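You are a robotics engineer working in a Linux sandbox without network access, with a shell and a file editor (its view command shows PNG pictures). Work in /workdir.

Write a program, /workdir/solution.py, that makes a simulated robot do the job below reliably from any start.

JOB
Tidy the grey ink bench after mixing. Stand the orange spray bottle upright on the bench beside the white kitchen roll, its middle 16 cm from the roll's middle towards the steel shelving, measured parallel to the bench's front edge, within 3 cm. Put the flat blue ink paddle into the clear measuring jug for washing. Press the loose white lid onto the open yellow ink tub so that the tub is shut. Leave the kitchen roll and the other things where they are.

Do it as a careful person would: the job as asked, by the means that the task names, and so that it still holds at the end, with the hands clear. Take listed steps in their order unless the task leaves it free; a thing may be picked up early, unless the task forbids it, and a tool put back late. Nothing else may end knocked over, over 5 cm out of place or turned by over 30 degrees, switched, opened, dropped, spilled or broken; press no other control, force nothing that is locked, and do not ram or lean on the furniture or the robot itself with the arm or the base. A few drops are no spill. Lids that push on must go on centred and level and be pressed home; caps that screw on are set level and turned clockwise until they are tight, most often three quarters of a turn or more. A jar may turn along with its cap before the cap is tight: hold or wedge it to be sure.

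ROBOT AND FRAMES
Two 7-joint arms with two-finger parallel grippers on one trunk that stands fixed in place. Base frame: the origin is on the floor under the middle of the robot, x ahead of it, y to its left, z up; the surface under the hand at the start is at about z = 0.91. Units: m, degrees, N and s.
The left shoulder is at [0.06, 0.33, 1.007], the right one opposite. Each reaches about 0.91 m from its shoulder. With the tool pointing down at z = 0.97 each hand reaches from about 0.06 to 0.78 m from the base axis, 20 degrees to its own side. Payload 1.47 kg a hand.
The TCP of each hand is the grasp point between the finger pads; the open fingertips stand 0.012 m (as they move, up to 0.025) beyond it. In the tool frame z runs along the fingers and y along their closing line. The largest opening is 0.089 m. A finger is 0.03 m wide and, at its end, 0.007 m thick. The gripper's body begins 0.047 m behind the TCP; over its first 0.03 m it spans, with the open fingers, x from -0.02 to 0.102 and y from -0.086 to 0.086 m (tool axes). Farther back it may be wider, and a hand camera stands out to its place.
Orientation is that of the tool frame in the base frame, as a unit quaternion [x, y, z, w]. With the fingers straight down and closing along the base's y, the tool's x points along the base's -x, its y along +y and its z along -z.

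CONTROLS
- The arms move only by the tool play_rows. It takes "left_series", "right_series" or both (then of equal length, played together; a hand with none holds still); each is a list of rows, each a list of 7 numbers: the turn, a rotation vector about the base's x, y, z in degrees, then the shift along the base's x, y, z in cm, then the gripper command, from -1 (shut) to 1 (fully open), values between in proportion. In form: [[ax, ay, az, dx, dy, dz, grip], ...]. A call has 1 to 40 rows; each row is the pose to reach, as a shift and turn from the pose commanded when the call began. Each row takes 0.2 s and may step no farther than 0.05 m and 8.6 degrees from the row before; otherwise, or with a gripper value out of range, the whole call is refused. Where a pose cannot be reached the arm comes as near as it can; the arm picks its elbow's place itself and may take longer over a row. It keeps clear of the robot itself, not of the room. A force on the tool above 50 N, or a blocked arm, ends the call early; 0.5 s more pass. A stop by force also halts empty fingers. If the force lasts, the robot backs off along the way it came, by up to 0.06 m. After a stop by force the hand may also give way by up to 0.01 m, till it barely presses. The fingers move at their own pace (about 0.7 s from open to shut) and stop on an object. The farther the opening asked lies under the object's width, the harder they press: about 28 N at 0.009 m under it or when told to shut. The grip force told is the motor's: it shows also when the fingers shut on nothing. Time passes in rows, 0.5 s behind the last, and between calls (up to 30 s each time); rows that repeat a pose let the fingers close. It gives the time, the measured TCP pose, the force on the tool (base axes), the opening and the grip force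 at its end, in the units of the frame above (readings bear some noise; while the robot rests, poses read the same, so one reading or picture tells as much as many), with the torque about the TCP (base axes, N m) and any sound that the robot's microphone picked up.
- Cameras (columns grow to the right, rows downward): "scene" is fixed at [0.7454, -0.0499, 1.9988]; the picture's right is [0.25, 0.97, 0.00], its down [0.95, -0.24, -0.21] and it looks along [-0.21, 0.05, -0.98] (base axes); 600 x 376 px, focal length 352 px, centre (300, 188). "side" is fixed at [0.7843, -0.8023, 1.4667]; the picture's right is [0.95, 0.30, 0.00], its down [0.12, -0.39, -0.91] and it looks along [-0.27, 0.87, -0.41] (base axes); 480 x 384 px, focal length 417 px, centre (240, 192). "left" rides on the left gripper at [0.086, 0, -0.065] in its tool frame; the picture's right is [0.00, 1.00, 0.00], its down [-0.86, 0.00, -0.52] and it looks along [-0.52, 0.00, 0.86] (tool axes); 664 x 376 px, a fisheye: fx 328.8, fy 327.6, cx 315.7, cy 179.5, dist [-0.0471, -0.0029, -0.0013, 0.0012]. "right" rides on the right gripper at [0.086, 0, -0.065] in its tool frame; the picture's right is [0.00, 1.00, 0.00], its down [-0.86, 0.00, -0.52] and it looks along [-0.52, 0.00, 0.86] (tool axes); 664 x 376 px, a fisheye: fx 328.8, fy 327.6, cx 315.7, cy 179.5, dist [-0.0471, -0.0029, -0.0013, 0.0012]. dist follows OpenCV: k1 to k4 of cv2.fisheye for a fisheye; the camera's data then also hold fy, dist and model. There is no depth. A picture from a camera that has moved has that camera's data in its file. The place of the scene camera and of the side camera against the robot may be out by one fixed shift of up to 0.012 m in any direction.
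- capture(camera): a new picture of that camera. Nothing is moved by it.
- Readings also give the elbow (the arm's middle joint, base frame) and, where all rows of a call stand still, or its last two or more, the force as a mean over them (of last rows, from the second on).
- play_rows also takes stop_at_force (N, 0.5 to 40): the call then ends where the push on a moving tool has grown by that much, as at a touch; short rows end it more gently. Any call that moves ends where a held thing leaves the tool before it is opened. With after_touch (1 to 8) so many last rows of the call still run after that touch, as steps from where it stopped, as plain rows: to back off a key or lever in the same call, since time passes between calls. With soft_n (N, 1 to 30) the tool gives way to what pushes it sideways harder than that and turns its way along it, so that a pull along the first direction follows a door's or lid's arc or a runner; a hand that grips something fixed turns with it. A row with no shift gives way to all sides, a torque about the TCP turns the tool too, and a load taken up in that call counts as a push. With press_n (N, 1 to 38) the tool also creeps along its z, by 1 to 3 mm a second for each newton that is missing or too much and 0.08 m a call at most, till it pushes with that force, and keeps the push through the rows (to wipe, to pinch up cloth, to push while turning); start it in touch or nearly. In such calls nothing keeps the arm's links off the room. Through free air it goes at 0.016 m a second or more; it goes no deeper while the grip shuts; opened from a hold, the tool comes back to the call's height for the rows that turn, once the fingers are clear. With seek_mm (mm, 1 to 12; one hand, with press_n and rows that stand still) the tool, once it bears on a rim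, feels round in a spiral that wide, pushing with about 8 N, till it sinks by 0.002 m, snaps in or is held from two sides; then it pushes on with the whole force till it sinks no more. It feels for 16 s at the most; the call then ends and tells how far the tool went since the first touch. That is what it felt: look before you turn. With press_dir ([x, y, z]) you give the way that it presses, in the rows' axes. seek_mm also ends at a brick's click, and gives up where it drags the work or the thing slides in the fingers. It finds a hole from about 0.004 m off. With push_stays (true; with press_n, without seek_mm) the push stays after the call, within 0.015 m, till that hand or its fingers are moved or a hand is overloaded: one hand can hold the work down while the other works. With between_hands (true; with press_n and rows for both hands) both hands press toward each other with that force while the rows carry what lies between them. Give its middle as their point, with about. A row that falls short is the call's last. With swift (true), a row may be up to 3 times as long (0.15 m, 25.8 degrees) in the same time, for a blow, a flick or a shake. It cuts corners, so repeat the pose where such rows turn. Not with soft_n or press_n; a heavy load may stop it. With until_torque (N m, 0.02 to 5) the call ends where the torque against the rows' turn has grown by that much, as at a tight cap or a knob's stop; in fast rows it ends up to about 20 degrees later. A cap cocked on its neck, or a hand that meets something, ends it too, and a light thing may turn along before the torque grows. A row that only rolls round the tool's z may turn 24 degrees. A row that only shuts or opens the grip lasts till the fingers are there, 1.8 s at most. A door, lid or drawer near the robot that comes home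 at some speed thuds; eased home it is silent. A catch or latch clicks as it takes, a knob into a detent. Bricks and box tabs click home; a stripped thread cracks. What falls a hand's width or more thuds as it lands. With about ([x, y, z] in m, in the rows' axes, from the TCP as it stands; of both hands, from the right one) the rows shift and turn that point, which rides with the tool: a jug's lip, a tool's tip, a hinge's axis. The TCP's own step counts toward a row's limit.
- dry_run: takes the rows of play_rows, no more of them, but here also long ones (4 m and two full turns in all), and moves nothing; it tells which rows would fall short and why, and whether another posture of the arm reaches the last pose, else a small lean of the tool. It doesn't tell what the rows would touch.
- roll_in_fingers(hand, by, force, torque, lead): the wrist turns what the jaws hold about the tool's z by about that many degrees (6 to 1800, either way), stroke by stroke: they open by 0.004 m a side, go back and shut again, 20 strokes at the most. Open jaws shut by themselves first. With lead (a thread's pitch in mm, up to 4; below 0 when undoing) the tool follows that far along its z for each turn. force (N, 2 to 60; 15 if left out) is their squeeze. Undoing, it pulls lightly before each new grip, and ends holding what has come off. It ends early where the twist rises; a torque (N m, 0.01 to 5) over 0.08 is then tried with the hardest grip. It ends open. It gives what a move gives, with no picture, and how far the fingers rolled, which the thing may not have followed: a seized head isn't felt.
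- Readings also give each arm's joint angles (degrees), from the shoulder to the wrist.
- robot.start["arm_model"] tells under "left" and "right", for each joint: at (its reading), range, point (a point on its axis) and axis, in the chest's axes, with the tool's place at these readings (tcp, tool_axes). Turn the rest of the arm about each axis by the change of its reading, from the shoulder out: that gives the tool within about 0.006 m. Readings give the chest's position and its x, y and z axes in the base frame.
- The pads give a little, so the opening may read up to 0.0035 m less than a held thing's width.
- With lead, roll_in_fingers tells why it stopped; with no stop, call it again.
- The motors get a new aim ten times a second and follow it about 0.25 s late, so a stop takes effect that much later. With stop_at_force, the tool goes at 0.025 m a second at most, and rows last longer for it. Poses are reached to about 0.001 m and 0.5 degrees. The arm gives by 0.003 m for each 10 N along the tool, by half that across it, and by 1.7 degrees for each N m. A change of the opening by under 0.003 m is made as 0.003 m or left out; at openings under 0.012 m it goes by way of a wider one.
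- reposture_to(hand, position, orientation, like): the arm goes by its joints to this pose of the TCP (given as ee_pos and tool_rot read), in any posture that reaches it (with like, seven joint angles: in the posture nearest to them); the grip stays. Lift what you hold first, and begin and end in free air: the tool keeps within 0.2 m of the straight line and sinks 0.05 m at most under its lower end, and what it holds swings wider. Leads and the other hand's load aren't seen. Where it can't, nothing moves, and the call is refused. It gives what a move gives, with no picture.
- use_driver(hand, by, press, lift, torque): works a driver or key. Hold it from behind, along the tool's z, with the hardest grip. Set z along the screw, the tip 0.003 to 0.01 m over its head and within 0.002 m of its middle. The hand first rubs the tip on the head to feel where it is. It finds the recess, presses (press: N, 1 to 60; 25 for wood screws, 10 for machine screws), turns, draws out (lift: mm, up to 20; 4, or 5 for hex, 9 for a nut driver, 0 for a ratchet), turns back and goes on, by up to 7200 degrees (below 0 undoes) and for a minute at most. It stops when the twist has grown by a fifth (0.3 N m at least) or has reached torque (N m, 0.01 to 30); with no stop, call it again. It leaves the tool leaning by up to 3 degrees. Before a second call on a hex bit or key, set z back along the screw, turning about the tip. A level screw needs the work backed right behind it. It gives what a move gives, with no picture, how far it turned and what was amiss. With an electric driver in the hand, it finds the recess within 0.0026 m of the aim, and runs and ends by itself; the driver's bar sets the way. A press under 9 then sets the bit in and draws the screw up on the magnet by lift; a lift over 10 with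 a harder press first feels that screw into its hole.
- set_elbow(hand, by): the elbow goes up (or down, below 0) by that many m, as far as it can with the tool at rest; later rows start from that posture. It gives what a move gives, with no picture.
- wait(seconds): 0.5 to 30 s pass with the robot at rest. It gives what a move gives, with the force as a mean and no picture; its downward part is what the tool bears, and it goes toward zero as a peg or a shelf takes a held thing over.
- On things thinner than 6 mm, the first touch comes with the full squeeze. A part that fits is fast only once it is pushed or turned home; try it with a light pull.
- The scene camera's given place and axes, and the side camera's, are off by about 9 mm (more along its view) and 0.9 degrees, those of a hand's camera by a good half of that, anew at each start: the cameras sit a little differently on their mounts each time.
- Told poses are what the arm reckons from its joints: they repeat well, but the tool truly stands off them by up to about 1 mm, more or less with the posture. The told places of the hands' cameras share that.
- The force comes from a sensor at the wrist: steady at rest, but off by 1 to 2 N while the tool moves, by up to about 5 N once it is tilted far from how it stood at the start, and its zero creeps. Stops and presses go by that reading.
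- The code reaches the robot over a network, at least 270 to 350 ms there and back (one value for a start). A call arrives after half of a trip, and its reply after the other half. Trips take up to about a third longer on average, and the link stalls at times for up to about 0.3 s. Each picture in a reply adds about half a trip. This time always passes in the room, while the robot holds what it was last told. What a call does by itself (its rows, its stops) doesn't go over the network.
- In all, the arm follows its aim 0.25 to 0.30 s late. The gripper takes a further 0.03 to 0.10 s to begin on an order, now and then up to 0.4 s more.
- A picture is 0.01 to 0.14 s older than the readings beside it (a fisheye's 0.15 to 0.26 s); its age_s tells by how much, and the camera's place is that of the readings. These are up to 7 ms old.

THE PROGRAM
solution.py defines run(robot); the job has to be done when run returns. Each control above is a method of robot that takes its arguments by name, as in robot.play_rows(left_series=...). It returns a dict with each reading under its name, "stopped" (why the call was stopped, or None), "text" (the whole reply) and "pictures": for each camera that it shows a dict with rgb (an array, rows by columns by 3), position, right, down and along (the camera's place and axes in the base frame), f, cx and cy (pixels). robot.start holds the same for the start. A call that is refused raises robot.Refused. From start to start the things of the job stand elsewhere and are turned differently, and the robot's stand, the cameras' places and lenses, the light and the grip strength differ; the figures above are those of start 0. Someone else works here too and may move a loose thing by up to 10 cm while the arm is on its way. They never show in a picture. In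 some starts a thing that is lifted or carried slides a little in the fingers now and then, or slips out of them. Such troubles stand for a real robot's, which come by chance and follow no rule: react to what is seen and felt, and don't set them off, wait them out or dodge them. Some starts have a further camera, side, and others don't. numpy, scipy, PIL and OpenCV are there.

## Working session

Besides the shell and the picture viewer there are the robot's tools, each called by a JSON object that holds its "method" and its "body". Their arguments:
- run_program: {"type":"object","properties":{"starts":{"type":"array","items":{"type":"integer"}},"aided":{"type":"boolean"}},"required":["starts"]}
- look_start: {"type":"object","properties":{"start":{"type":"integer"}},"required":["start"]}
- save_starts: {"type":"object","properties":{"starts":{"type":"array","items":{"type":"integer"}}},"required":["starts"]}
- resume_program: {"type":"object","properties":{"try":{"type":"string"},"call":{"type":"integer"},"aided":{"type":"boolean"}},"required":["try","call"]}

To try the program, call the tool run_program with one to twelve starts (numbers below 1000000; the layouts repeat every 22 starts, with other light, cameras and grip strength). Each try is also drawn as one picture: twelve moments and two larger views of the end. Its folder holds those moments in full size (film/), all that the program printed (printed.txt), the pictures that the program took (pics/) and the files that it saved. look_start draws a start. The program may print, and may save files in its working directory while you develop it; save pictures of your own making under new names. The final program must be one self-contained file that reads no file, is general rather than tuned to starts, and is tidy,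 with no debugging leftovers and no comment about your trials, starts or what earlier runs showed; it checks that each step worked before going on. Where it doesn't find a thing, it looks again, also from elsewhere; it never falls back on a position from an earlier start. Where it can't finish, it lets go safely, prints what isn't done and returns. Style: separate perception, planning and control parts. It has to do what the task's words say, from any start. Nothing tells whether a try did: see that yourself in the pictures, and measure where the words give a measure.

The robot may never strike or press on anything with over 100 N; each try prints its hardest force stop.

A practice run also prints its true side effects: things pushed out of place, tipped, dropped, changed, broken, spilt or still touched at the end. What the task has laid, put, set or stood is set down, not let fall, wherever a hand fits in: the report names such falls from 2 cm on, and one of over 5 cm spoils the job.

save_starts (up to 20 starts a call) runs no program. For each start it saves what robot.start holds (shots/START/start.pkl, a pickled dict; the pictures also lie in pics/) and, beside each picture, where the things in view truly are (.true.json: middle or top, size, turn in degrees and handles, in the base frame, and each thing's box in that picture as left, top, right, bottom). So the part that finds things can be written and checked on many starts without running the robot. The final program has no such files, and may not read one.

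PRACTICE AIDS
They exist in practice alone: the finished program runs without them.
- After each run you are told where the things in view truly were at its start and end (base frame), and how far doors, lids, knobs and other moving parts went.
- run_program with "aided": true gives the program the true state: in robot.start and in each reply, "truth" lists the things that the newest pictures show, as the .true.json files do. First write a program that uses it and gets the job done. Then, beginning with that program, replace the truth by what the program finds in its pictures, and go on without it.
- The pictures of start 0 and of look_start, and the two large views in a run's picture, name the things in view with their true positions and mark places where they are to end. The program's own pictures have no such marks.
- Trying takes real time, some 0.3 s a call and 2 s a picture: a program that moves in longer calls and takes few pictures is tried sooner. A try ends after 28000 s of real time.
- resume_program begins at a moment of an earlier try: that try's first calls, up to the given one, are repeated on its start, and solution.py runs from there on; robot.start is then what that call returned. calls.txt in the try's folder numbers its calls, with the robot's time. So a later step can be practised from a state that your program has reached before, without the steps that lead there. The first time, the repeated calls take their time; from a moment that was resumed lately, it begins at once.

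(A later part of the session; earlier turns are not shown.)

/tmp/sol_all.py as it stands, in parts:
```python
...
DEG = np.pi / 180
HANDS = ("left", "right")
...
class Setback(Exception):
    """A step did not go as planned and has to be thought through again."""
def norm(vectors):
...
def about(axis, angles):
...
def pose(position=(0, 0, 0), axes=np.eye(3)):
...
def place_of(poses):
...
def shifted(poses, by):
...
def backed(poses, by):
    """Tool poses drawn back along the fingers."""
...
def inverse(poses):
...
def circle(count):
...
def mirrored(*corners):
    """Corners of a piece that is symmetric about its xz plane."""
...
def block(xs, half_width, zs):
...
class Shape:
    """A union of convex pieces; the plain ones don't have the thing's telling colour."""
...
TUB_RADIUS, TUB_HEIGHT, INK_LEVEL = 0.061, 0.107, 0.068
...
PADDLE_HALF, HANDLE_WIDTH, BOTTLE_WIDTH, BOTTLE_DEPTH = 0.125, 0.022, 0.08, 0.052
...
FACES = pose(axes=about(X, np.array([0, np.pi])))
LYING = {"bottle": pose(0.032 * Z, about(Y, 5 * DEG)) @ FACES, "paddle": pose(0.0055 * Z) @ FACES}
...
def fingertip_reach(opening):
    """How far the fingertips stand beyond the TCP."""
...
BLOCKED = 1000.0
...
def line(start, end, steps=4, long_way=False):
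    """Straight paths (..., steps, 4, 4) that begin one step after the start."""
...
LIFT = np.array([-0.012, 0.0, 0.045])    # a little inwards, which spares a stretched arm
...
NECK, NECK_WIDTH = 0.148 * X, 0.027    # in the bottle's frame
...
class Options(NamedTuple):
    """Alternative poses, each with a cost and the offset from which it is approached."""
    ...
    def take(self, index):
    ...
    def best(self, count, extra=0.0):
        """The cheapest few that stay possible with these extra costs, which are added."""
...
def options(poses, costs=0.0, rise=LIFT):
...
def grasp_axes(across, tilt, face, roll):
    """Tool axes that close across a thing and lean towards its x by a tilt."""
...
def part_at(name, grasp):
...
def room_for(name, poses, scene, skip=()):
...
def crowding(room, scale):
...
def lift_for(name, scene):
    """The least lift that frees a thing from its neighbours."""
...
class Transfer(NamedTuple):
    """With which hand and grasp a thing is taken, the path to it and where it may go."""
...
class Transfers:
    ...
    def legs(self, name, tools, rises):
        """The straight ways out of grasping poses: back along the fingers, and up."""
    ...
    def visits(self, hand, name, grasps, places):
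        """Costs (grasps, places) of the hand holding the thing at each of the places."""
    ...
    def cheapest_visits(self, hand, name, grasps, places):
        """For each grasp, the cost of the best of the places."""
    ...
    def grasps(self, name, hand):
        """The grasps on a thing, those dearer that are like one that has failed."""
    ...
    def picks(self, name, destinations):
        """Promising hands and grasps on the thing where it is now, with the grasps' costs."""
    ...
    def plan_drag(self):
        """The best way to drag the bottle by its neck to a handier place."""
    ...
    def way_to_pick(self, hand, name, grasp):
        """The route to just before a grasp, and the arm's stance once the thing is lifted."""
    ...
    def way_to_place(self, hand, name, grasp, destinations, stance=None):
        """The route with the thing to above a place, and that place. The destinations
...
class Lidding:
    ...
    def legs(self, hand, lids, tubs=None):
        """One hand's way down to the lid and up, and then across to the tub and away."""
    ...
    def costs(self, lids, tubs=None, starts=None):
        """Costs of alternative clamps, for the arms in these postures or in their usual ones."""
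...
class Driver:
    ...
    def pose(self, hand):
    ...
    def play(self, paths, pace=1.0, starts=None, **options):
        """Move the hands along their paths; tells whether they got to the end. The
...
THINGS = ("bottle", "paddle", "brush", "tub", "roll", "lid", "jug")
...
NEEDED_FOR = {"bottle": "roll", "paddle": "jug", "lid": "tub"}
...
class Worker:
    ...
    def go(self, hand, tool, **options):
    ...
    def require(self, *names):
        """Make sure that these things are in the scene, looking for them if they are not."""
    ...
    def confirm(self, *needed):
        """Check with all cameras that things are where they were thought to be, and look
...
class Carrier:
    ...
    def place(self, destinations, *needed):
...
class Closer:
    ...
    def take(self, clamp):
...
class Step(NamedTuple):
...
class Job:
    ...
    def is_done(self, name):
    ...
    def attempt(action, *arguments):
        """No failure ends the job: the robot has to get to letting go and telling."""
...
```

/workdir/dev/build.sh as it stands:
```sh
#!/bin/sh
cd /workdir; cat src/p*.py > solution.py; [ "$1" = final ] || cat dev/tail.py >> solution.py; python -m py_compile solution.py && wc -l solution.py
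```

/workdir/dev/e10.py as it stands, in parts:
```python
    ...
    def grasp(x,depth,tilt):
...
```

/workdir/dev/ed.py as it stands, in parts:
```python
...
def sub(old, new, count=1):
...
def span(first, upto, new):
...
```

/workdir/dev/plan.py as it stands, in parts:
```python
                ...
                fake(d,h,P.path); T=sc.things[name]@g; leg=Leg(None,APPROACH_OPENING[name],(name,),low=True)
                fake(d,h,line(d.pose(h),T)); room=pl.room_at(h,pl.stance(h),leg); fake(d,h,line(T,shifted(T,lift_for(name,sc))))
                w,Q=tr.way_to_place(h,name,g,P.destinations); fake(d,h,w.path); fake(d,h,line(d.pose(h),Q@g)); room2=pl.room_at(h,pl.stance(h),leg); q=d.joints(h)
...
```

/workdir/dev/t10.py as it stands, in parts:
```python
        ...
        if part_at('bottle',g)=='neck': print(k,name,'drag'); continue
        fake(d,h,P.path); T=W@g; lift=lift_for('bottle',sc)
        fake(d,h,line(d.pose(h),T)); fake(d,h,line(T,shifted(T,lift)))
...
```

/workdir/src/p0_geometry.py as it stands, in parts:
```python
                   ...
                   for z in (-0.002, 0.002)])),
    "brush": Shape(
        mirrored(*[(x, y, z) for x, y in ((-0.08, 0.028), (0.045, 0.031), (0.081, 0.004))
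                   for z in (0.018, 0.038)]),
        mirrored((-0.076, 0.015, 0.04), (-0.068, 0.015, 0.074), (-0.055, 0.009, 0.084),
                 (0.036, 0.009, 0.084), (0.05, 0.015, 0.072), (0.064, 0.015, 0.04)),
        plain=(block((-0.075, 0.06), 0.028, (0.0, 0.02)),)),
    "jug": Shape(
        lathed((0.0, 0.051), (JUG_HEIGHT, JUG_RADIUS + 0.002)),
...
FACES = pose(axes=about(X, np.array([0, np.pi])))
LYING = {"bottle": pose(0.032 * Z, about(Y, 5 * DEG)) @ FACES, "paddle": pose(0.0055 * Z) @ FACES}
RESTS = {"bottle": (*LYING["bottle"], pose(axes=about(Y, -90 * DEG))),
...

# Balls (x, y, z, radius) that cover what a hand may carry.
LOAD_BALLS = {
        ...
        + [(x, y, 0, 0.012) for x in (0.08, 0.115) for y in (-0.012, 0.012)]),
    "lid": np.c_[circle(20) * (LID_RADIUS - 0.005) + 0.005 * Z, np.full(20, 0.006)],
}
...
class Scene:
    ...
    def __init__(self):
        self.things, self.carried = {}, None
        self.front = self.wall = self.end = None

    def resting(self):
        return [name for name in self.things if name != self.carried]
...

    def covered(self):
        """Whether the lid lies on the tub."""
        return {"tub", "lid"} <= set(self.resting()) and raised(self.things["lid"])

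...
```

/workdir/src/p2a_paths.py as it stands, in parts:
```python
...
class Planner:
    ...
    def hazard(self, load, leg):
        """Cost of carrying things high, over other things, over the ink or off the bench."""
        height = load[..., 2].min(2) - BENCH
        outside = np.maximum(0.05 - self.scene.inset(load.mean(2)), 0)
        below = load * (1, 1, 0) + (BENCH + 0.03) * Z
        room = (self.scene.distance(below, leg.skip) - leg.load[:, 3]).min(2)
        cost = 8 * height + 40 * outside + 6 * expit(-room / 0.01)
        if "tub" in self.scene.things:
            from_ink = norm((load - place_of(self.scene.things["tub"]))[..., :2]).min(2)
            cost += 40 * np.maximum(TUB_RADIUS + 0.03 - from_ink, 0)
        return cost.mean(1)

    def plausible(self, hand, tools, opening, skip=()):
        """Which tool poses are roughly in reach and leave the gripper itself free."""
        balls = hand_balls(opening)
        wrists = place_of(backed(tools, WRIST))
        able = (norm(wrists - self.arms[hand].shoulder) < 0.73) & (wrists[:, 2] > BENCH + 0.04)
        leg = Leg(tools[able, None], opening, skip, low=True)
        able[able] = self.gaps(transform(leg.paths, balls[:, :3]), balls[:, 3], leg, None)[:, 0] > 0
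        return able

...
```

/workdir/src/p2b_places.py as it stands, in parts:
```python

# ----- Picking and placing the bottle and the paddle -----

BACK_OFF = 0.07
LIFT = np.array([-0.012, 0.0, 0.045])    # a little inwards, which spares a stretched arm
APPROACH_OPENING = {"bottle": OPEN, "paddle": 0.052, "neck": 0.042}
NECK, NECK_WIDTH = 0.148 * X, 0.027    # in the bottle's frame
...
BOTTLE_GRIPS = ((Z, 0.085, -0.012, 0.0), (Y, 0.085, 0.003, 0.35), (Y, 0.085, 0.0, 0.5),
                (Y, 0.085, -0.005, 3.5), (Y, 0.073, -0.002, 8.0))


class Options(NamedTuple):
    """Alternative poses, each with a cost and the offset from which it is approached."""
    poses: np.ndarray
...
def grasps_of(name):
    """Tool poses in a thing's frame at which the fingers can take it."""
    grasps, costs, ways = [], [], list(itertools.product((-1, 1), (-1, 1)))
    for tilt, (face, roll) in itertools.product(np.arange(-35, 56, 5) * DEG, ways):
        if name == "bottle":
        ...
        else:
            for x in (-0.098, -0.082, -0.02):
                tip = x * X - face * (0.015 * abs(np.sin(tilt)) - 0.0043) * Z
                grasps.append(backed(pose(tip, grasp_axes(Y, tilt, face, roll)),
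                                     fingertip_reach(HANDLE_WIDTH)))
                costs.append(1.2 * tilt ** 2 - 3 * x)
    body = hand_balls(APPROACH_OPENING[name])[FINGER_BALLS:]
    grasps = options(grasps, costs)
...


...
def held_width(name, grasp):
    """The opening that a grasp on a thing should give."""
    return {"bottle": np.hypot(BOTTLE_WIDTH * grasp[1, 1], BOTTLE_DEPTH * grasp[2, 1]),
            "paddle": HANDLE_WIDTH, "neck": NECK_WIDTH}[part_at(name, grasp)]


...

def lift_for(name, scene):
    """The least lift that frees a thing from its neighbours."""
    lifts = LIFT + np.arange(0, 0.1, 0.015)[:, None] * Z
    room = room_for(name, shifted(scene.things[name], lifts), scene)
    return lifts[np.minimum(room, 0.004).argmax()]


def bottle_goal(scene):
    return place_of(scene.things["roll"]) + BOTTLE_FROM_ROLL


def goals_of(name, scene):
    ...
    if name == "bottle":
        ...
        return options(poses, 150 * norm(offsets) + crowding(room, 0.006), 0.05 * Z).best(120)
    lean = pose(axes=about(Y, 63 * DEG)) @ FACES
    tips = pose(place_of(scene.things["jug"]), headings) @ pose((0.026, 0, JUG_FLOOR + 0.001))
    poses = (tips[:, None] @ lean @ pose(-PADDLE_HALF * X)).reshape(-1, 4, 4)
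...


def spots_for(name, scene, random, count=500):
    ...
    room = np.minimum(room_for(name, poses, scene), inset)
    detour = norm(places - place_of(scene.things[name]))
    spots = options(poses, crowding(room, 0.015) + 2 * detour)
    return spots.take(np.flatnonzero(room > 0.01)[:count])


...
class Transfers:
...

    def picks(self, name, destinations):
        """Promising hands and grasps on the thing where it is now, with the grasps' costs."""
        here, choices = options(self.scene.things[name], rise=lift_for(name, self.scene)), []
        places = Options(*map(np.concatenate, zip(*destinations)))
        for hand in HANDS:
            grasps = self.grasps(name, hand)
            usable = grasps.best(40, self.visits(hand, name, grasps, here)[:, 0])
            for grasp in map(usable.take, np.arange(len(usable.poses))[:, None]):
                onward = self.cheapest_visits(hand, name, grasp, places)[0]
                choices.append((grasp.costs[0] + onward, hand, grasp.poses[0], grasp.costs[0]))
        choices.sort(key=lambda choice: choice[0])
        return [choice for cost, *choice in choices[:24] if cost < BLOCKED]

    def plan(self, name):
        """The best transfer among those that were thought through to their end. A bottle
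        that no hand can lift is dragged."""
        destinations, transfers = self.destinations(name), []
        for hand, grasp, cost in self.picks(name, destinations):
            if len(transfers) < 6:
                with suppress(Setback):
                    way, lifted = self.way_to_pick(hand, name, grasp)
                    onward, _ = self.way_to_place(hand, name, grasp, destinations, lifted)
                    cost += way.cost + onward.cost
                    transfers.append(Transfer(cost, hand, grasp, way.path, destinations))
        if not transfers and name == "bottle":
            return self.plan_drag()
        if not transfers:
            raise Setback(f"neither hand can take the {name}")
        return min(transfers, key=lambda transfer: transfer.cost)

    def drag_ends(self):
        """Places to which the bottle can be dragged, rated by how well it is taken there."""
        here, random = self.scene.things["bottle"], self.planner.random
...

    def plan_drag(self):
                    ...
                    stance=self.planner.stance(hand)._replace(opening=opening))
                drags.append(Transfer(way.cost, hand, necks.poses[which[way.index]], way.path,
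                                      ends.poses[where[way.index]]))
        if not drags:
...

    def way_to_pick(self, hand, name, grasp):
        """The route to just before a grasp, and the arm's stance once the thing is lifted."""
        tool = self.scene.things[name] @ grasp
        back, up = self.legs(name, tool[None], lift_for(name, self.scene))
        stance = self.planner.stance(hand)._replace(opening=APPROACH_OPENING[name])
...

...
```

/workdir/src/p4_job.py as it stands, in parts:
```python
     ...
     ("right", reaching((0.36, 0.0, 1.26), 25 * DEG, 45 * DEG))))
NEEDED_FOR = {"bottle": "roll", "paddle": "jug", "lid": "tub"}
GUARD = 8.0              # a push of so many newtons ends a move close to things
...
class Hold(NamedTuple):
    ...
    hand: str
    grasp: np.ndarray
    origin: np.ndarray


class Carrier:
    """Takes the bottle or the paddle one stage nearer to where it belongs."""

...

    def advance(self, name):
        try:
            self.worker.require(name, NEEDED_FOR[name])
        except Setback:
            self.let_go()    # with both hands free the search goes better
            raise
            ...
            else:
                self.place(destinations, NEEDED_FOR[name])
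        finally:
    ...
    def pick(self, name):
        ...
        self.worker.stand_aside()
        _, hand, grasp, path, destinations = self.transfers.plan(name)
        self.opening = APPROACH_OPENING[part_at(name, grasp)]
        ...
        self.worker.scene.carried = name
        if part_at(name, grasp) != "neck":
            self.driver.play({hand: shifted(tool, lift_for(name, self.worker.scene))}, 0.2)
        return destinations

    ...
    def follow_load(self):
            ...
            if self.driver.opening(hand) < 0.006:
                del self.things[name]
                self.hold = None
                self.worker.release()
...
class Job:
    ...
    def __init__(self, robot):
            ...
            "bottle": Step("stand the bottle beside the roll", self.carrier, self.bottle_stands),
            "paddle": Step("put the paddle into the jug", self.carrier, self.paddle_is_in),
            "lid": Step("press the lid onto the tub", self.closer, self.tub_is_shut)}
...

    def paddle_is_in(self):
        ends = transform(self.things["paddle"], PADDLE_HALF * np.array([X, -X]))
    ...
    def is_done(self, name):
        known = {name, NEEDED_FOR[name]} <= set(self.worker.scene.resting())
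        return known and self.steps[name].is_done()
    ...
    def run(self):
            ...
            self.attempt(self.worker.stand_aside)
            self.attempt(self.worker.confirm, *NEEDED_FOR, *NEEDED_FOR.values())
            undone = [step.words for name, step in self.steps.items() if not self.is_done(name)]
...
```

View /workdir/dev/a.png

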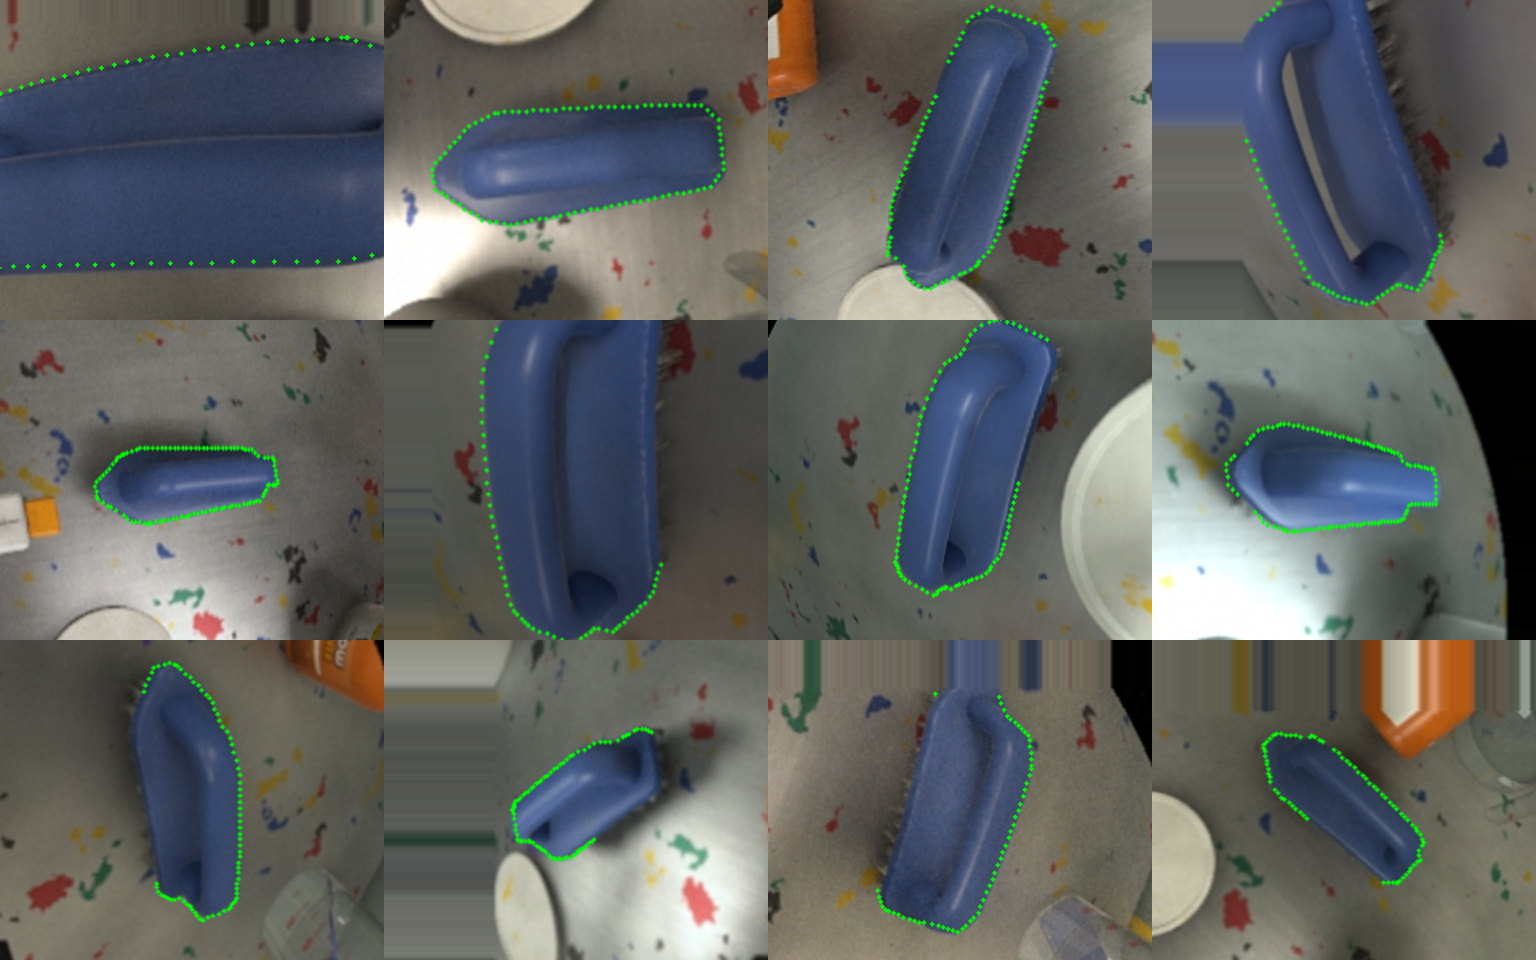

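```bash
cd /workdir; cat dev/ed.py; cat > /tmp/e1.py <<'EOF'
import sys; sys.path.insert(0,'/workdir/dev')
from ed import *
span('''    "brush": Shape(''','''    "jug": Shape(''','''    "brush": Shape(
        mirrored(*[(x, y, z) for z in (0.025, 0.034) for x, y in (
            (-0.081, 0.014), (-0.072, 0.023), (0.039, 0.031), (0.054, 0.027), (0.08, 0.006))]),
        mirrored((-0.074, 0.011, 0.034), (-0.068, 0.012, 0.073), (-0.052, 0.0095, 0.083),
                 (0.033, 0.0095, 0.083), (0.051, 0.012, 0.072), (0.064, 0.011, 0.034)),
        plain=(block((-0.075, 0.06), 0.026, (0.0, 0.025)),)),
''')
span('''LYING = {''','''# Balls (x, y, z, radius) that cover''','''LYING = {"bottle": pose(0.032 * Z, about(Y, 5 * DEG)) @ FACES, "paddle": pose(0.0055 * Z) @ FACES,
         "brush": FACES[:1]}
RESTS = {**LYING, "bottle": (*LYING["bottle"], pose(axes=about(Y, -90 * DEG)))}

''')
sub('''    "lid": np.c_[circle(20)''','''    "brush": np.array([(x, 0, 0.03, 0.03) for x in (-0.052, -0.02, 0.02, 0.05)]),
    "lid": np.c_[circle(20)''')
sub('''        self.front = self.wall = self.end = None
''','''        self.front = self.wall = self.end = None
        self.brush_home = None    # where the brush stood before anything was dropped
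''')
sub('''    def covered(self):''','''    def note_drop(self):
        """What was carried has fallen: it may lie anywhere, and may have struck the brush."""
        del self.things[self.carried]
        if self.brush_home is None:
            self.brush_home = self.things.get("brush")

    def covered(self):''')
sub('# ----- Picking and placing the bottle and the paddle -----','# ----- Picking and placing with one hand -----')
sub('"paddle": 0.052, "neck": 0.042}','"paddle": 0.052, "brush": 0.056, "neck": 0.042}')
sub('''        else:
            for x in (-0.098, -0.082, -0.02):
                tip = x * X - face * (0.015 * abs(np.sin(tilt)) - 0.0043) * Z
                grasps.append(backed(pose(tip, grasp_axes(Y, tilt, face, roll)),
                                     fingertip_reach(HANDLE_WIDTH)))
''','''        else:
            for x, z, depth in HANDLE_GRIPS[name]:
                tip = x * X + (z + face * (depth - 0.015 * abs(np.sin(tilt)))) * Z
                grasps.append(backed(pose(tip, grasp_axes(Y, tilt, face, roll)),
                                     fingertip_reach(HANDLE_WIDTH)))
''')
sub('''(Y, 0.073, -0.002, 8.0))
''','''(Y, 0.073, -0.002, 8.0))
# Places (x, z) in a handle's middle, and how far beyond them the fingertips go.
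HANDLE_GRIPS = {"paddle": [(x, 0.0, 0.0043) for x in (-0.098, -0.082, -0.02)],
                "brush": [(-0.005, 0.073, 0.018)]}
''')
sub('''    return {"bottle": np.hypot(BOTTLE_WIDTH * grasp[1, 1], BOTTLE_DEPTH * grasp[2, 1]),
            "paddle": HANDLE_WIDTH, "neck": NECK_WIDTH}[part_at(name, grasp)]''','''    return {"bottle": np.hypot(BOTTLE_WIDTH * grasp[1, 1], BOTTLE_DEPTH * grasp[2, 1]),
            "neck": NECK_WIDTH}.get(part_at(name, grasp), HANDLE_WIDTH)''')
sub('''    lean = pose(axes=about(Y, 63 * DEG)) @ FACES
''','''    if name == "brush":
        offsets = np.vstack([0 * X, 0.012 * circle(8)])
        poses = shifted(scene.brush_home, offsets)
        return options(poses, 50 * norm(offsets) + crowding(room_for(name, poses, scene), 0.01))
    lean = pose(axes=about(Y, 63 * DEG)) @ FACES
''')
sub('''NEEDED_FOR = {"bottle": "roll", "paddle": "jug", "lid": "tub"}''','''NEEDED_FOR = {"bottle": ["roll"], "brush": [], "paddle": ["jug"], "lid": ["tub"]}''')
sub('"""Takes the bottle or the paddle one stage nearer to where it belongs."""','"""Takes a thing with one hand, and one stage nearer to where it belongs."""')
sub('''        try:
            self.worker.require(name, NEEDED_FOR[name])''','''        try:
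            self.worker.require(name, *NEEDED_FOR[name])''')
sub('self.place(destinations, NEEDED_FOR[name])','self.place(destinations, *NEEDED_FOR[name])')
sub('''                del self.things[name]
                self.hold = None''','''                self.worker.scene.note_drop()
                self.hold = None''')
sub('''            "paddle": Step(''','''            "brush": Step("put the brush back", self.carrier, self.brush_is_back),
            "paddle": Step(''')
sub('''    def paddle_is_in(self):''','''    def brush_is_back(self):
        offset = inverse(self.worker.scene.brush_home) @ self.things["brush"]
        return norm(place_of(offset)) < 0.035 and offset[0, 0] > np.cos(20 * DEG)

    def paddle_is_in(self):''')
sub('''        known = {name, NEEDED_FOR[name]} <= set''','''        if name == "brush" and self.worker.scene.brush_home is None:
            return True
        known = {name, *NEEDED_FOR[name]} <= set''')
sub('''        self.worker.require(name, NEEDED_FOR[name])
        if self.is_done(name):
            self.worker.confirm(NEEDED_FOR[name])''','''        self.worker.require(name, *NEEDED_FOR[name])
        if self.is_done(name):
            self.worker.confirm(*NEEDED_FOR[name])''')
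sub('self.attempt(self.worker.confirm, *NEEDED_FOR, *NEEDED_FOR.values())','self.attempt(self.worker.confirm, *THINGS)')
EOF
python /tmp/e1.py; dev/build.sh
```

```text
import glob
def sub(old, new, count=1):
    hits=[p for p in sorted(glob.glob('/workdir/src/p*.py')) if old in open(p).read()]
    assert len(hits)==1, (hits, old)
    s=open(hits[0]).read()
    assert count!=1 or s.count(old)==1, ('many', old)
    open(hits[0],'w').write(s.replace(old,new))
def span(first, upto, new):
    hits=[p for p in sorted(glob.glob('/workdir/src/p*.py')) if first in open(p).read()]
    assert len(hits)==1, (hits, first)
    s=open(hits[0]).read(); assert s.count(first)==1
    i=s.index(first); j=len(s) if upto is None else s.index(upto,i+1)
    open(hits[0],'w').write(s[:i]+new+s[j:])
2479 solution.py
```

```bash
cd /workdir; cat > /tmp/e2.py <<'EOF'
import sys; sys.path.insert(0,'/workdir/dev')
from ed import *
sub('''        if self.is_done(name):
            self.worker.confirm(*NEEDED_FOR[name])''','''        self.worker.confirm(*NEEDED_FOR[name])''')
sub('cost = 8 * height + 40 * outside + 6 * expit(-room / 0.01)','cost = 15 * height + 40 * outside + 15 * expit((0.005 - room) / 0.008)')
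sub('''    lifts = LIFT + np.arange(0, 0.1, 0.015)[:, None] * Z
''','''    lifts = LIFT + np.arange(0, 0.11, 0.015)[:, None] * Z
''')
sub('LIFT = np.array([-0.012, 0.0, 0.045])    # a little inwards, which spares a stretched arm','LIFT = 0.035 * Z')
EOF
python /tmp/e2.py; cd dev; export OMP_NUM_THREADS=1; python t10.py 0 > /tmp/a0 2>&1 & python t10.py 1 > /tmp/a1 2>&1; wait; cat /tmp/a0 /tmp/a1 | sed 's/lift \[0. *0. */lift [/'
```

```text
0 029_start44 (0.72 -0.02 0.94) yaw15 el-5 right c32.1 w27.5 x0.085 z0.000 tilt35 cam+1 lift [0.035] -> (0.47 0.23 0.94) yaw98 el-5 t13
    room  -4  -4  14  -3 -20 -29 -28 -23  -5  18  35  21  20  27  37  46  52  53  58  56  56  62  51  39
    high  -7  28  65  96 125 153 176 193 203 205 201 191 176 157 137 115  95  77  62  51  43  39  34  28
2 029_start46 (0.66 0.22 0.94) yaw2 el-5 left c31.5 w29.3 x0.085 z0.000 tilt15 cam+1 lift [0.035] -> (0.71 0.13 0.94) yaw-102 el-5 t15
    room   8   8   6   6   7   7   9  13  18  22  27  33  41  49  55  60  63  63  60  55  52  42  28  17
    high  -7  28  40  51  60  68  75  79  81  82  81  79  75  71  67  62  57  50  43  37  33  30  29  28
4 029_start48 (0.64 0.06 0.94) yaw-5 el33 left c39.7 w22.8 x0.073 z-0.002 tilt-15 cam+1 lift [0.11] -> (0.71 0.35 0.94) yaw-111 el-5 t14
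    room -20 -20  -2  17   8  20  43  53  55  66  63  64  61  55  64  59  67  63  52  40  41  37  40  43
    high   2 112 108 104  99  94  88  83  79  73  67  63  61  60  59  59  53  39  29  24  25  26  27  28
6 031_start50 (0.66 0.13 0.94) yaw1 el-5 left c27.6 w26.6 x0.085 z0.000 tilt25 cam+1 lift [0.035] -> (0.34 0.56 0.94) yaw-53 el-5 t15
    room   9   9   6  -0  -6  -4  -2  20  42  53  49  48  42  44  47  46  40  42  51  44  46  52  48  44
    high  -7  28  40  54  70  85 101 116 131 144 156 165 171 172 169 164 154 141 125 106  86  65  46  28
8 031_start52 (0.66 0.14 0.94) yaw1 el-5 left c33.4 w29.3 x0.085 z0.003 tilt25 cam+1 lift [0.035] -> (0.48 -0.02 0.94) yaw-68 el-5 t20
    room   8   8   3  -4 -12 -20 -30 -32 -39 -38 -32 -13  15  38  56  61  57  53  50  48  49  44  41  39
    high  -7  28  51  77 105 131 157 179 198 212 221 224 223 217 207 192 175 156 135 114  93  71  50  28
10 031_start54 neither hand can take the bottle
12 027_start12 (0.71 0.15 0.94) yaw1 el-5 left c28.6 w25.4 x0.085 z0.000 tilt20 cam+1 lift [0.035] -> (0.40 0.50 0.94) yaw-51 el-5 t14
    room   9   9   8  10   5  21  28  39  52  55  59  51  46  45  48  49  44  41  26  11   5   8  16  28
    high  -7  28  35  42  49  56  62  67  70  71  70  68  64  59  54  49  44  39  36  33  32  30  29  28
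14 028_start14 drag
16 031_start60 (0.76 0.12 0.94) yaw2 el-5 left c28.6 w22.9 x0.085 z0.000 tilt35 cam+1 lift [0.035] -> (0.57 0.34 0.94) yaw-25 el-5 t12
    room   9   9   5   0  17  36  44  53  62  55  59  56  53  60  52  58  60  49  39  33  33  35  32  33
    high  -7  28  45  62  79  92 102 107 107 103  95  84  71  57  43  31  22  16  14  15  18  22  26  28
18 028_start18 (0.76 0.11 0.94) yaw1 el-5 left c37.2 w28.0 x0.085 z0.000 tilt35 cam+1 lift [0.035] -> (0.53 0.54 0.94) yaw-92 el-5 t22
    room  10  10  -6 -25 -32 -12   9  21  12  19  22  25  24  35  52  50  50  42  34  31  30  32  36  40
    high  -7  28  72 115 157 196 230 258 277 287 289 282 268 248 224 197 169 140 110  84  63  48  36  28
20 029_start20 (0.71 0.11 0.94) yaw1 el-5 left c24.3 w21.8 x0.085 z0.003 tilt25 cam+1 lift [0.035] -> (0.52 0.38 0.94) yaw-20 el-5 t14
    room   9   9   4   2   6  21  40  57  75  61  54  52  68  68  69  69  65  54  55  55  53  61  56  61
    high  -7  28  40  53  65  76  85  91  94  94  91  85  78  69  59  50  42  35  30  27  26  26  26  28
1 029_start45 (0.76 0.14 0.94) yaw1 el-5 left c35.6 w25.0 x0.085 z-0.005 tilt35 cam+1 lift [0.035] -> (0.43 0.51 0.94) yaw-44 el-5 t12
    room  10  10   9   6   5   4  14  18  28  38  45  52  40  29  25  29  37  39  23  24  20  29  33  31
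    high  -7  28  39  50  60  69  76  79  80  77  72  64  54  44  35  26  20  15  13  14  16  19  24  28
3 029_start47 (0.71 0.13 0.94) yaw1 el-5 left c25.6 w23.0 x0.085 z0.003 tilt25 cam+1 lift [0.035] -> (0.47 0.41 0.94) yaw-33 el-5 t15
    room   9   9   9   8   8  15  23  31  40  51  58  58  52  57  53  46  44  43  46  51  58  60  56  55
    high  -7  28  31  35  37  39  40  40  38  35  31  26  21  17  13  10   9   9  11  14  17  21  25  28
5 029_start49 (0.66 0.17 0.94) yaw1 el-5 left c32.1 w27.3 x0.085 z0.003 tilt10 cam+1 lift [0.035] -> (0.33 0.58 0.94) yaw-60 el-5 t14
    room   8   8   9   6   8  10  20  29  40  52  55  40  28  22  23  29  38  24  14  15  26  38  26  21
    high  -7  28  47  64  80  95 108 120 130 139 146 151 154 155 150 130 110  93  80  68  56  45  36  28
7 031_start51 (0.66 0.03 0.94) yaw1 el-5 right c28.1 w24.6 x0.085 z0.000 tilt25 cam+1 lift [0.035] -> (0.57 -0.24 0.94) yaw45 el-5 t15
    room   9   9   9   8   8   9  11  11   9  16  24  37  31  41  40  40  40  42  44  41  39  37  36  35
    high  -7  28  31  34  38  43  48  53  59  64  69  74  79  82  84  84  82  79  72  64  55  46  37  28
9 031_start53 (0.76 0.08 0.94) yaw1 el-5 left c45.1 w33.4 x0.085 z-0.005 tilt40 cam+1 lift [0.035] -> (0.59 0.26 0.94) yaw-19 el-5 t9
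    room   9   9   9   9   9   9   8   5  15  19  24  30  37  45  46  50  47  49  48  39  33  32  24  15
    high  -7  28  30  31  34  36  38  41  43  46  48  49  51  51  51  50  49  47  44  41  38  34  31  28
11 031_start55 (0.71 0.08 0.94) yaw2 el-5 left c25.9 w22.6 x0.085 z0.003 tilt25 cam+1 lift [0.035] -> (0.48 0.31 0.94) yaw3 el-5 t14
    room   8   8   2  -1  -2  13  26  48  60  67  53  53  61  56  54  53  53  56  59  59  55  55  59  53
    high  -7  28  33  38  42  45  47  48  47  44  41  37  32  28  24  21  19  19  19  20  22  24  26  28
13 027_start13 (0.71 0.10 0.94) yaw1 el-5 left c27.8 w24.6 x0.085 z0.003 tilt25 cam+1 lift [0.035] -> (0.68 0.21 0.94) yaw73 el-5 t12
    room   9   9   7   9   6  14  18  22  26  30  35  41  48  55  46  40  36  35  41  53  56  58  54  52
    high  -7  28  36  44  52  59  66  68  68  67  63  58  53  47  41  36  32  30  29  27  26  26  27  28
15 027_start15 (0.71 0.18 0.94) yaw1 el-5 left c25.8 w24.0 x0.085 z0.003 tilt20 cam+1 lift [0.035] -> (0.41 0.46 0.94) yaw-29 el-5 t14
    room   8   8   6   3  19  25  31  38  47  55  44  38  37  40  46  46  38  22  23  29  40  20  29  31
    high  -7  28  43  57  70  80  89  95  99 100  99  95  89  82  75  67  60  54  48  44  40  36  32  28
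17 028_start17 (0.66 0.14 0.94) yaw1 el-5 left c24.4 w22.9 x0.085 z0.003 tilt15 cam+1 lift [0.035] -> (0.56 0.38 0.94) yaw-37 el-5 t16
    room   9   9   9  10  11   8  18  22  27  33  40  48  57  64  55  56  53  55  54  55  50  47  46  45
    high  -7  28  34  40  47  53  59  64  68  70  72  72  71  69  66  63  59  54  50  45  40  36  31  28
19 028_start19 (0.72 0.24 0.94) yaw20 el-5 left c32.3 w26.0 x0.085 z0.000 tilt35 cam-1 lift [0.035] -> (0.42 -0.17 0.94) yaw1 el-5 t13
    room   0   0  17  37  54  36  -7 -32 -29  10  43  57  66  85  95  79  71  70  76  88 105  87  67  61
    high  -7  28  52  73  91 107 121 131 137 138 135 128 118 106  93  80  68  58  50  44  40  38  34  28
21 031_start43 (0.66 0.22 0.94) yaw1 el-5 left c26.7 w24.7 x0.085 z0.000 tilt10 cam+1 lift [0.035] -> (0.79 0.31 0.94) yaw161 el-5 t13
    room   8   8   4   2   3   7  15  27  40  54  52  59  56  55  50  42  34  31  44  55  63  60  58  54
    high  -7  28  41  50  61  70  72  70  64  57  52  49  50  53  50  50  52  55  51  46  42  37  33  28
```

```bash
cd /workdir; cat > /tmp/e3.py <<'EOF'
import sys; sys.path.insert(0,'/workdir/dev')
from ed import *
span('''        cost = 15 * height''','''    def plausible''','''        cost = 8 * height + 100 * height ** 2 + 40 * outside + 10 * expit((0.005 - room) / 0.008)
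        if "tub" in self.scene.things:
            from_ink = norm((load - place_of(self.scene.things["tub"]))[..., :2]).min(2)
            cost += 40 * np.maximum(TUB_RADIUS + 0.03 - from_ink, 0)
        lasting = np.maximum(norm(np.gradient(place_of(leg.paths), axis=1)) / 0.02, 1)
        return (cost * lasting).mean(1)

''')
sub('LIFT = 0.035 * Z','LIFT = 0.04 * Z')
span('def lift_for(name, scene):','def bottle_goal','''def lifts_of(name, scene):
    """The least lifts that free a thing from its neighbours: straight up, or else a
    little inwards, which spares a stretched arm."""
    here = scene.things[name]
    lifts = LIFT + np.outer((0, -0.012), X)[:, None] + np.outer(np.arange(0, 0.11, 0.015), Z)
    room = room_for(name, shifted(here, lifts), scene)
    least = lifts[(0, 1), np.minimum(room, 0.004).argmax(1)]
    return Options(np.array([here, here]), np.array([0.0, 1.5]), least)


''')
sub('''    grasp: np.ndarray
    path: np.ndarray
''','''    grasp: np.ndarray
    lift: np.ndarray
    path: np.ndarray
''')
span('    def picks(self, name, destinations):','    def drag_ends','''    def picks(self, name, destinations):
        """Promising hands, grasps and lifts for the thing where it is now, with their costs."""
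        here, choices = lifts_of(name, self.scene), []
        places = Options(*map(np.concatenate, zip(*destinations)))
        for hand in HANDS:
            grasps = self.grasps(name, hand)
            lifting = self.visits(hand, name, grasps, here) + here.costs
            usable = grasps._replace(rises=here.rises[lifting.argmin(1)]).best(40, lifting.min(1))
            for grasp, cost, lift in zip(*usable):
                onward = self.cheapest_visits(hand, name, options(grasp), places)[0]
                choices.append((cost + onward, hand, grasp, lift, cost))
        choices.sort(key=lambda choice: choice[0])
        return [choice for cost, *choice in choices[:24] if cost < BLOCKED]

    def plan(self, name):
        """The best transfer among those that were thought through to their end. A bottle
        that no hand can lift is dragged."""
        destinations, transfers = self.destinations(name), []
        for hand, grasp, lift, cost in self.picks(name, destinations):
            if len(transfers) < 6:
                with suppress(Setback):
                    way, lifted = self.way_to_pick(hand, name, grasp, lift)
                    onward, _ = self.way_to_place(hand, name, grasp, destinations, lifted)
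                    cost += way.cost + onward.cost
                    transfers.append(Transfer(cost, hand, grasp, lift, way.path, destinations))
        if not transfers and name == "bottle":
            return self.plan_drag()
        if not transfers:
            raise Setback(f"neither hand can take the {name}")
        return min(transfers, key=lambda transfer: transfer.cost)

''')
sub('''                drags.append(Transfer(way.cost, hand, necks.poses[which[way.index]], way.path,
                                      ends.poses[where[way.index]]))''','''                drags.append(Transfer(way.cost, hand, necks.poses[which[way.index]], 0.002 * Z,
                                      way.path, ends.poses[where[way.index]]))''')
sub('def way_to_pick(self, hand, name, grasp):','def way_to_pick(self, hand, name, grasp, lift):')
sub('self.legs(name, tool[None], lift_for(name, self.scene))','self.legs(name, tool[None], lift)')
sub('_, hand, grasp, path, destinations = self.transfers.plan(name)','_, hand, grasp, lift, path, destinations = self.transfers.plan(name)')
sub('''        if part_at(name, grasp) != "neck":
            self.driver.play({hand: shifted(tool, lift_for(name, self.worker.scene))}, 0.2)
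''','''        self.driver.play({hand: shifted(tool, lift)}, 0.2)
''')
sub('''    detour = norm(places - place_of(scene.things[name]))
    spots = options(poses, crowding(room, 0.015) + 2 * detour)
    return spots.take(np.flatnonzero(room > 0.01)[:count])
''','''    free = np.flatnonzero(room > 0.01)[:count]
    detour = norm(places[free] - place_of(scene.things[name]))
    crossing = np.mean(room_for(name, line(scene.things[name], poses[free], 8), scene) < 0, axis=1)
    return options(poses[free], crowding(room[free], 0.015) + 2 * detour + 3 * crossing)
''')
EOF
python /tmp/e3.py; cd dev; sed -i "s/lift=lift_for('bottle',sc)/lift=P.lift/" t10.py; sed -i 's/lift_for(name,sc)/P.lift/' plan.py; export OMP_NUM_THREADS=1; python t10.py 0 > /tmp/a0 2>&1 & python t10.py 1 > /tmp/a1 2>&1; wait; cat /tmp/a0 /tmp/a1 | sed 's/lift \[0. *0. */lift [/'
```

```text
0 029_start44 (0.72 -0.02 0.94) yaw15 el-5 right c29.6 w27.0 x0.085 z0.000 tilt35 cam+1 lift [0.04] -> (0.46 0.23 0.94) yaw-9 el-5 t14
    room  -4  -4   8  16   6   2  10  35  51  55  57  56  55  45  43  40  37  40  44  42  47  50  50  53
    high  -7  33  41  50  59  67  73  78  81  82  81  78  75  71  67  63  59  55  51  47  43  40  36  33
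2 029_start46 (0.66 0.22 0.94) yaw2 el-5 left c30.2 w28.3 x0.085 z0.003 tilt20 cam+1 lift [0.04] -> (0.71 0.13 0.94) yaw-102 el-5 t13
    room   8   8   8  10  10  12  13  14  16  19  21  24  27  30  33  35  37  38  37  33  25  18  17  17
    high  -7  33  36  39  41  43  44  44  43  42  39  36  32  28  25  22  20  20  20  22  25  28  30  33
4 029_start48 (0.64 0.06 0.94) yaw-5 el33 left c42.7 w17.8 x0.085 z-0.005 tilt-25 cam-1 lift [-0.012  0.     0.1  ] -> (0.52 0.26 0.91) yaw-105 el90 t16
    room -20 -22 -13  -3   8   6  13  30  12 -25 -25 -25   8  15  13  22  33  41  46  54  60  61  61  61
    high   2 102  94  86  79  72  71  71  81  99  97  89  79  85 107 112  97  84  74  67  62  55  49  42
6 031_start50 (0.66 0.13 0.94) yaw1 el-5 left c28.7 w26.1 x0.085 z0.000 tilt25 cam+1 lift [0.04] -> (0.34 0.56 0.94) yaw-53 el-5 t15
    room   9   9   7   4  -0   6  18  34  51  57  63  58  53  51  51  52  35  42  38  42  52  47  48  44
    high  -7  33  41  49  58  64  68  70  70  68  64  59  52  45  38  31  27  24  23  25  27  29  31  33
8 031_start52 (0.66 0.14 0.94) yaw1 el-5 left c35.8 w33.5 x0.085 z0.000 tilt20 cam+1 lift [0.04] -> (0.56 -0.04 0.94) yaw-55 el-5 t15
    room   8   8   8   7   8   5   1  -3  -7 -16 -46 -49 -40 -35  -9   9  25  37  46  52  55  56  56  54
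    high  -7  33  50  64  75  87  98 109 118 126 132 136 137 135 130 124 116 107  97  85  74  62  49  33
10 031_start54 (0.71 -0.03 0.94) yaw-9 el-5 right c80.2 w55.0 x0.073 z-0.002 tilt35 cam+1 lift [-0.012  0.     0.145] -> (0.48 0.25 0.94) yaw95 el-5 t12
    room  -2  -3 -15 -29 -32 -32 -30 -20 -13  -7  -7  -7  -7  -7  -7  -7  -7  -7  14  41  41  42  49  50
    high  -7 138 132 125 117 109 100  91  78  60  46  34  28  28  34  44  43  40  38  36  35  34  33  33
12 027_start12 (0.71 0.15 0.94) yaw1 el-5 left c29.9 w26.6 x0.085 z0.003 tilt20 cam+1 lift [0.04] -> (0.40 0.50 0.94) yaw-51 el-5 t15
    room   9   9   7   3  -1   0   6  20  39  54  60  56  42  35  35  41  48  31  20  20  22  24  26  28
    high  -7  33  38  43  49  54  59  63  66  65  59  51  44  36  30  25  23  22  23  25  27  29  31  33
14 028_start14 drag
16 031_start60 (0.76 0.12 0.94) yaw2 el-5 left c29.5 w24.7 x0.085 z0.000 tilt35 cam+1 lift [0.04] -> (0.62 0.38 0.94) yaw-40 el-5 t11
    room   9   9   8   8   7   9  21  27  31  37  44  52  61  71  61  54  54  47  44  30  31  31  38  38
    high  -7  33  32  30  28  26  24  22  20  20  20  20  22  24  26  28  30  32  33  34  35  34  34  33
18 028_start18 (0.76 0.11 0.94) yaw1 el-5 left c35.6 w29.2 x0.085 z0.000 tilt35 cam+1 lift [0.04] -> (0.51 0.52 0.94) yaw-74 el-5 t12
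    room  10  10  10   8   6   2   3   8  14  26  39  33  23  21  31  38  37  23   4  -0   4  19  37  54
    high  -7  33  39  45  51  55  57  60  62  63  60  55  48  41  34  28  23  21  20  21  24  27  31  33
20 029_start20 (0.71 0.11 0.94) yaw1 el-5 left c25.6 w23.4 x0.085 z0.003 tilt25 cam+1 lift [0.04] -> (0.46 0.52 0.94) yaw-73 el-5 t13
    room   9   9   9   9   7  13  21  28  37  50  69  67  52  51  53  44  36  29  25  26  30  38  47  50
    high  -7  33  35  38  41  43  46  49  52  43  33  25  20  18  21  26  29  32  33  35  35  35  34  33
1 029_start45 (0.76 0.14 0.94) yaw1 el-5 left c33.9 w27.8 x0.085 z0.000 tilt35 cam+1 lift [0.04] -> (0.45 0.57 0.94) yaw-63 el-5 t15
    room  10  10   7   5   7   8  11  18  28  46  56  51  37  28  28  35  33  37  35  43  40  39  37  33
    high  -7  33  39  46  52  58  64  69  73  76  77  75  72  67  61  55  50  46  43  42  40  38  36  33
3 029_start47 (0.71 0.13 0.94) yaw1 el-5 left c27.5 w24.0 x0.085 z0.003 tilt25 cam+1 lift [0.04] -> (0.47 0.41 0.94) yaw-33 el-5 t13
    room   9   9   8   6   8   8  19  29  37  47  53  59  64  67  64  59  53  49  45  36  38  44  52  55
    high  -7  33  31  29  26  24  22  21  21  22  25  28  32  37  42  46  49  51  52  50  47  43  38  33
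5 029_start49 (0.66 0.17 0.94) yaw1 el-5 left c33.7 w29.6 x0.085 z0.003 tilt10 cam+1 lift [0.04] -> (0.33 0.58 0.94) yaw-60 el-5 t15
    room   8   8   1  -5 -13  -4   2  18  34  47  47  40  35  35  40  41  40  22   2   4  15  34  30  21
    high  -7  33  41  50  60  70  81  89  91  90  86  80  73  64  55  47  41  37  35  35  35  34  34  33
7 031_start51 (0.66 0.03 0.94) yaw1 el-5 right c29.4 w26.2 x0.085 z0.000 tilt25 cam+1 lift [0.04] -> (0.65 -0.34 0.94) yaw99 el-5 t15
    room   9   9   5   3   2  -1  -4  -9 -13   7  27  32  26  28  32  29  32  14  17  18  23  28  26  27
    high  -7  33  36  40  43  46  49  51  54  57  60  63  66  69  70  70  69  66  62  57  51  44  38  33
9 031_start53 (0.76 0.08 0.94) yaw1 el-5 left c45.3 w35.9 x0.085 z0.000 tilt35 cam+1 lift [-0.012  0.     0.04 ] -> (0.59 0.26 0.94) yaw-19 el-5 t12
    room   9  -2   1   1   2   3  -1   5  12  16  28  30  35  36  39  25  27  25  24  18  16  18  17  15
    high  -7  33  39  46  53  61  69  77  84  90  95  98 100  99  97  93  88  81  73  65  56  48  40  33
11 031_start55 (0.71 0.08 0.94) yaw2 el-5 left c27.7 w24.9 x0.085 z0.003 tilt25 cam+1 lift [0.04] -> (0.47 0.29 0.94) yaw14 el-5 t14
    room   8   8   6   3  16  31  42  55  52  59  53  54  56  56  52  48  40  33  31  32  36  42  44  38
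    high  -7  33  32  30  28  26  23  21  19  18  17  17  17  18  20  22  24  26  28  29  31  32  32  33
13 027_start13 (0.71 0.10 0.94) yaw1 el-5 left c27.5 w25.0 x0.085 z0.003 tilt25 cam+1 lift [0.04] -> (0.68 0.21 0.94) yaw73 el-5 t13
    room   9   9   9   8   8   7   8  17  25  33  43  45  51  57  55  56  57  56  52  48  48  51  52  52
    high  -7  33  35  37  40  43  45  47  50  52  54  56  59  60  62  63  62  61  59  56  51  45  39  33
15 027_start15 (0.71 0.18 0.94) yaw1 el-5 left c27.2 w25.3 x0.085 z0.003 tilt25 cam+1 lift [0.04] -> (0.41 0.48 0.94) yaw-32 el-5 t14
    room   8   8   9   9   7   6  19  27  45  52  53  53  58  51  52  53  37  29  30  28  28  30  31  35
    high  -7  33  32  31  29  26  24  21  18  16  13  12  11  11  11  13  15  18  21  24  27  29  31  33
17 028_start17 (0.66 0.14 0.94) yaw1 el-5 left c25.0 w23.5 x0.085 z0.003 tilt15 cam+1 lift [0.04] -> (0.56 0.38 0.94) yaw-37 el-5 t15
    room   9   9   9   9  10   7  16  25  31  39  47  57  67  65  58  53  56  54  48  49  47  45  45  45
    high  -7  33  33  34  34  33  33  32  31  31  30  30  31  32  32  33  34  34  34  35  34  34  33  33
19 028_start19 (0.72 0.24 0.94) yaw20 el-5 left c36.1 w29.5 x0.085 z0.005 tilt35 cam-1 lift [0.04] -> (0.49 -0.12 0.94) yaw3 el-5 t14
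    room   0   0  13  28  45  57  62  38  13 -12 -32 -32 -32 -32 -32 -30 -17  -3  10  21  31  40  58  59
    high  -7  33  32  31  30  30  31  32  35  38  43  47  52  56  59  62  63  62  60  56  51  45  39  33
21 031_start43 (0.66 0.22 0.94) yaw1 el-5 left c26.4 w24.6 x0.085 z0.000 tilt10 cam+1 lift [0.04] -> (0.79 0.31 0.94) yaw161 el-5 t13
    room   8   8   6   3   1   2   7  17  31  47  56  60  66  63  60  55  53  54  58  61  60  58  57  54
    high  -7  33  43  51  57  63  71  78  73  65  56  46  38  32  30  30  31  31  32  33  33  33  33  33
```

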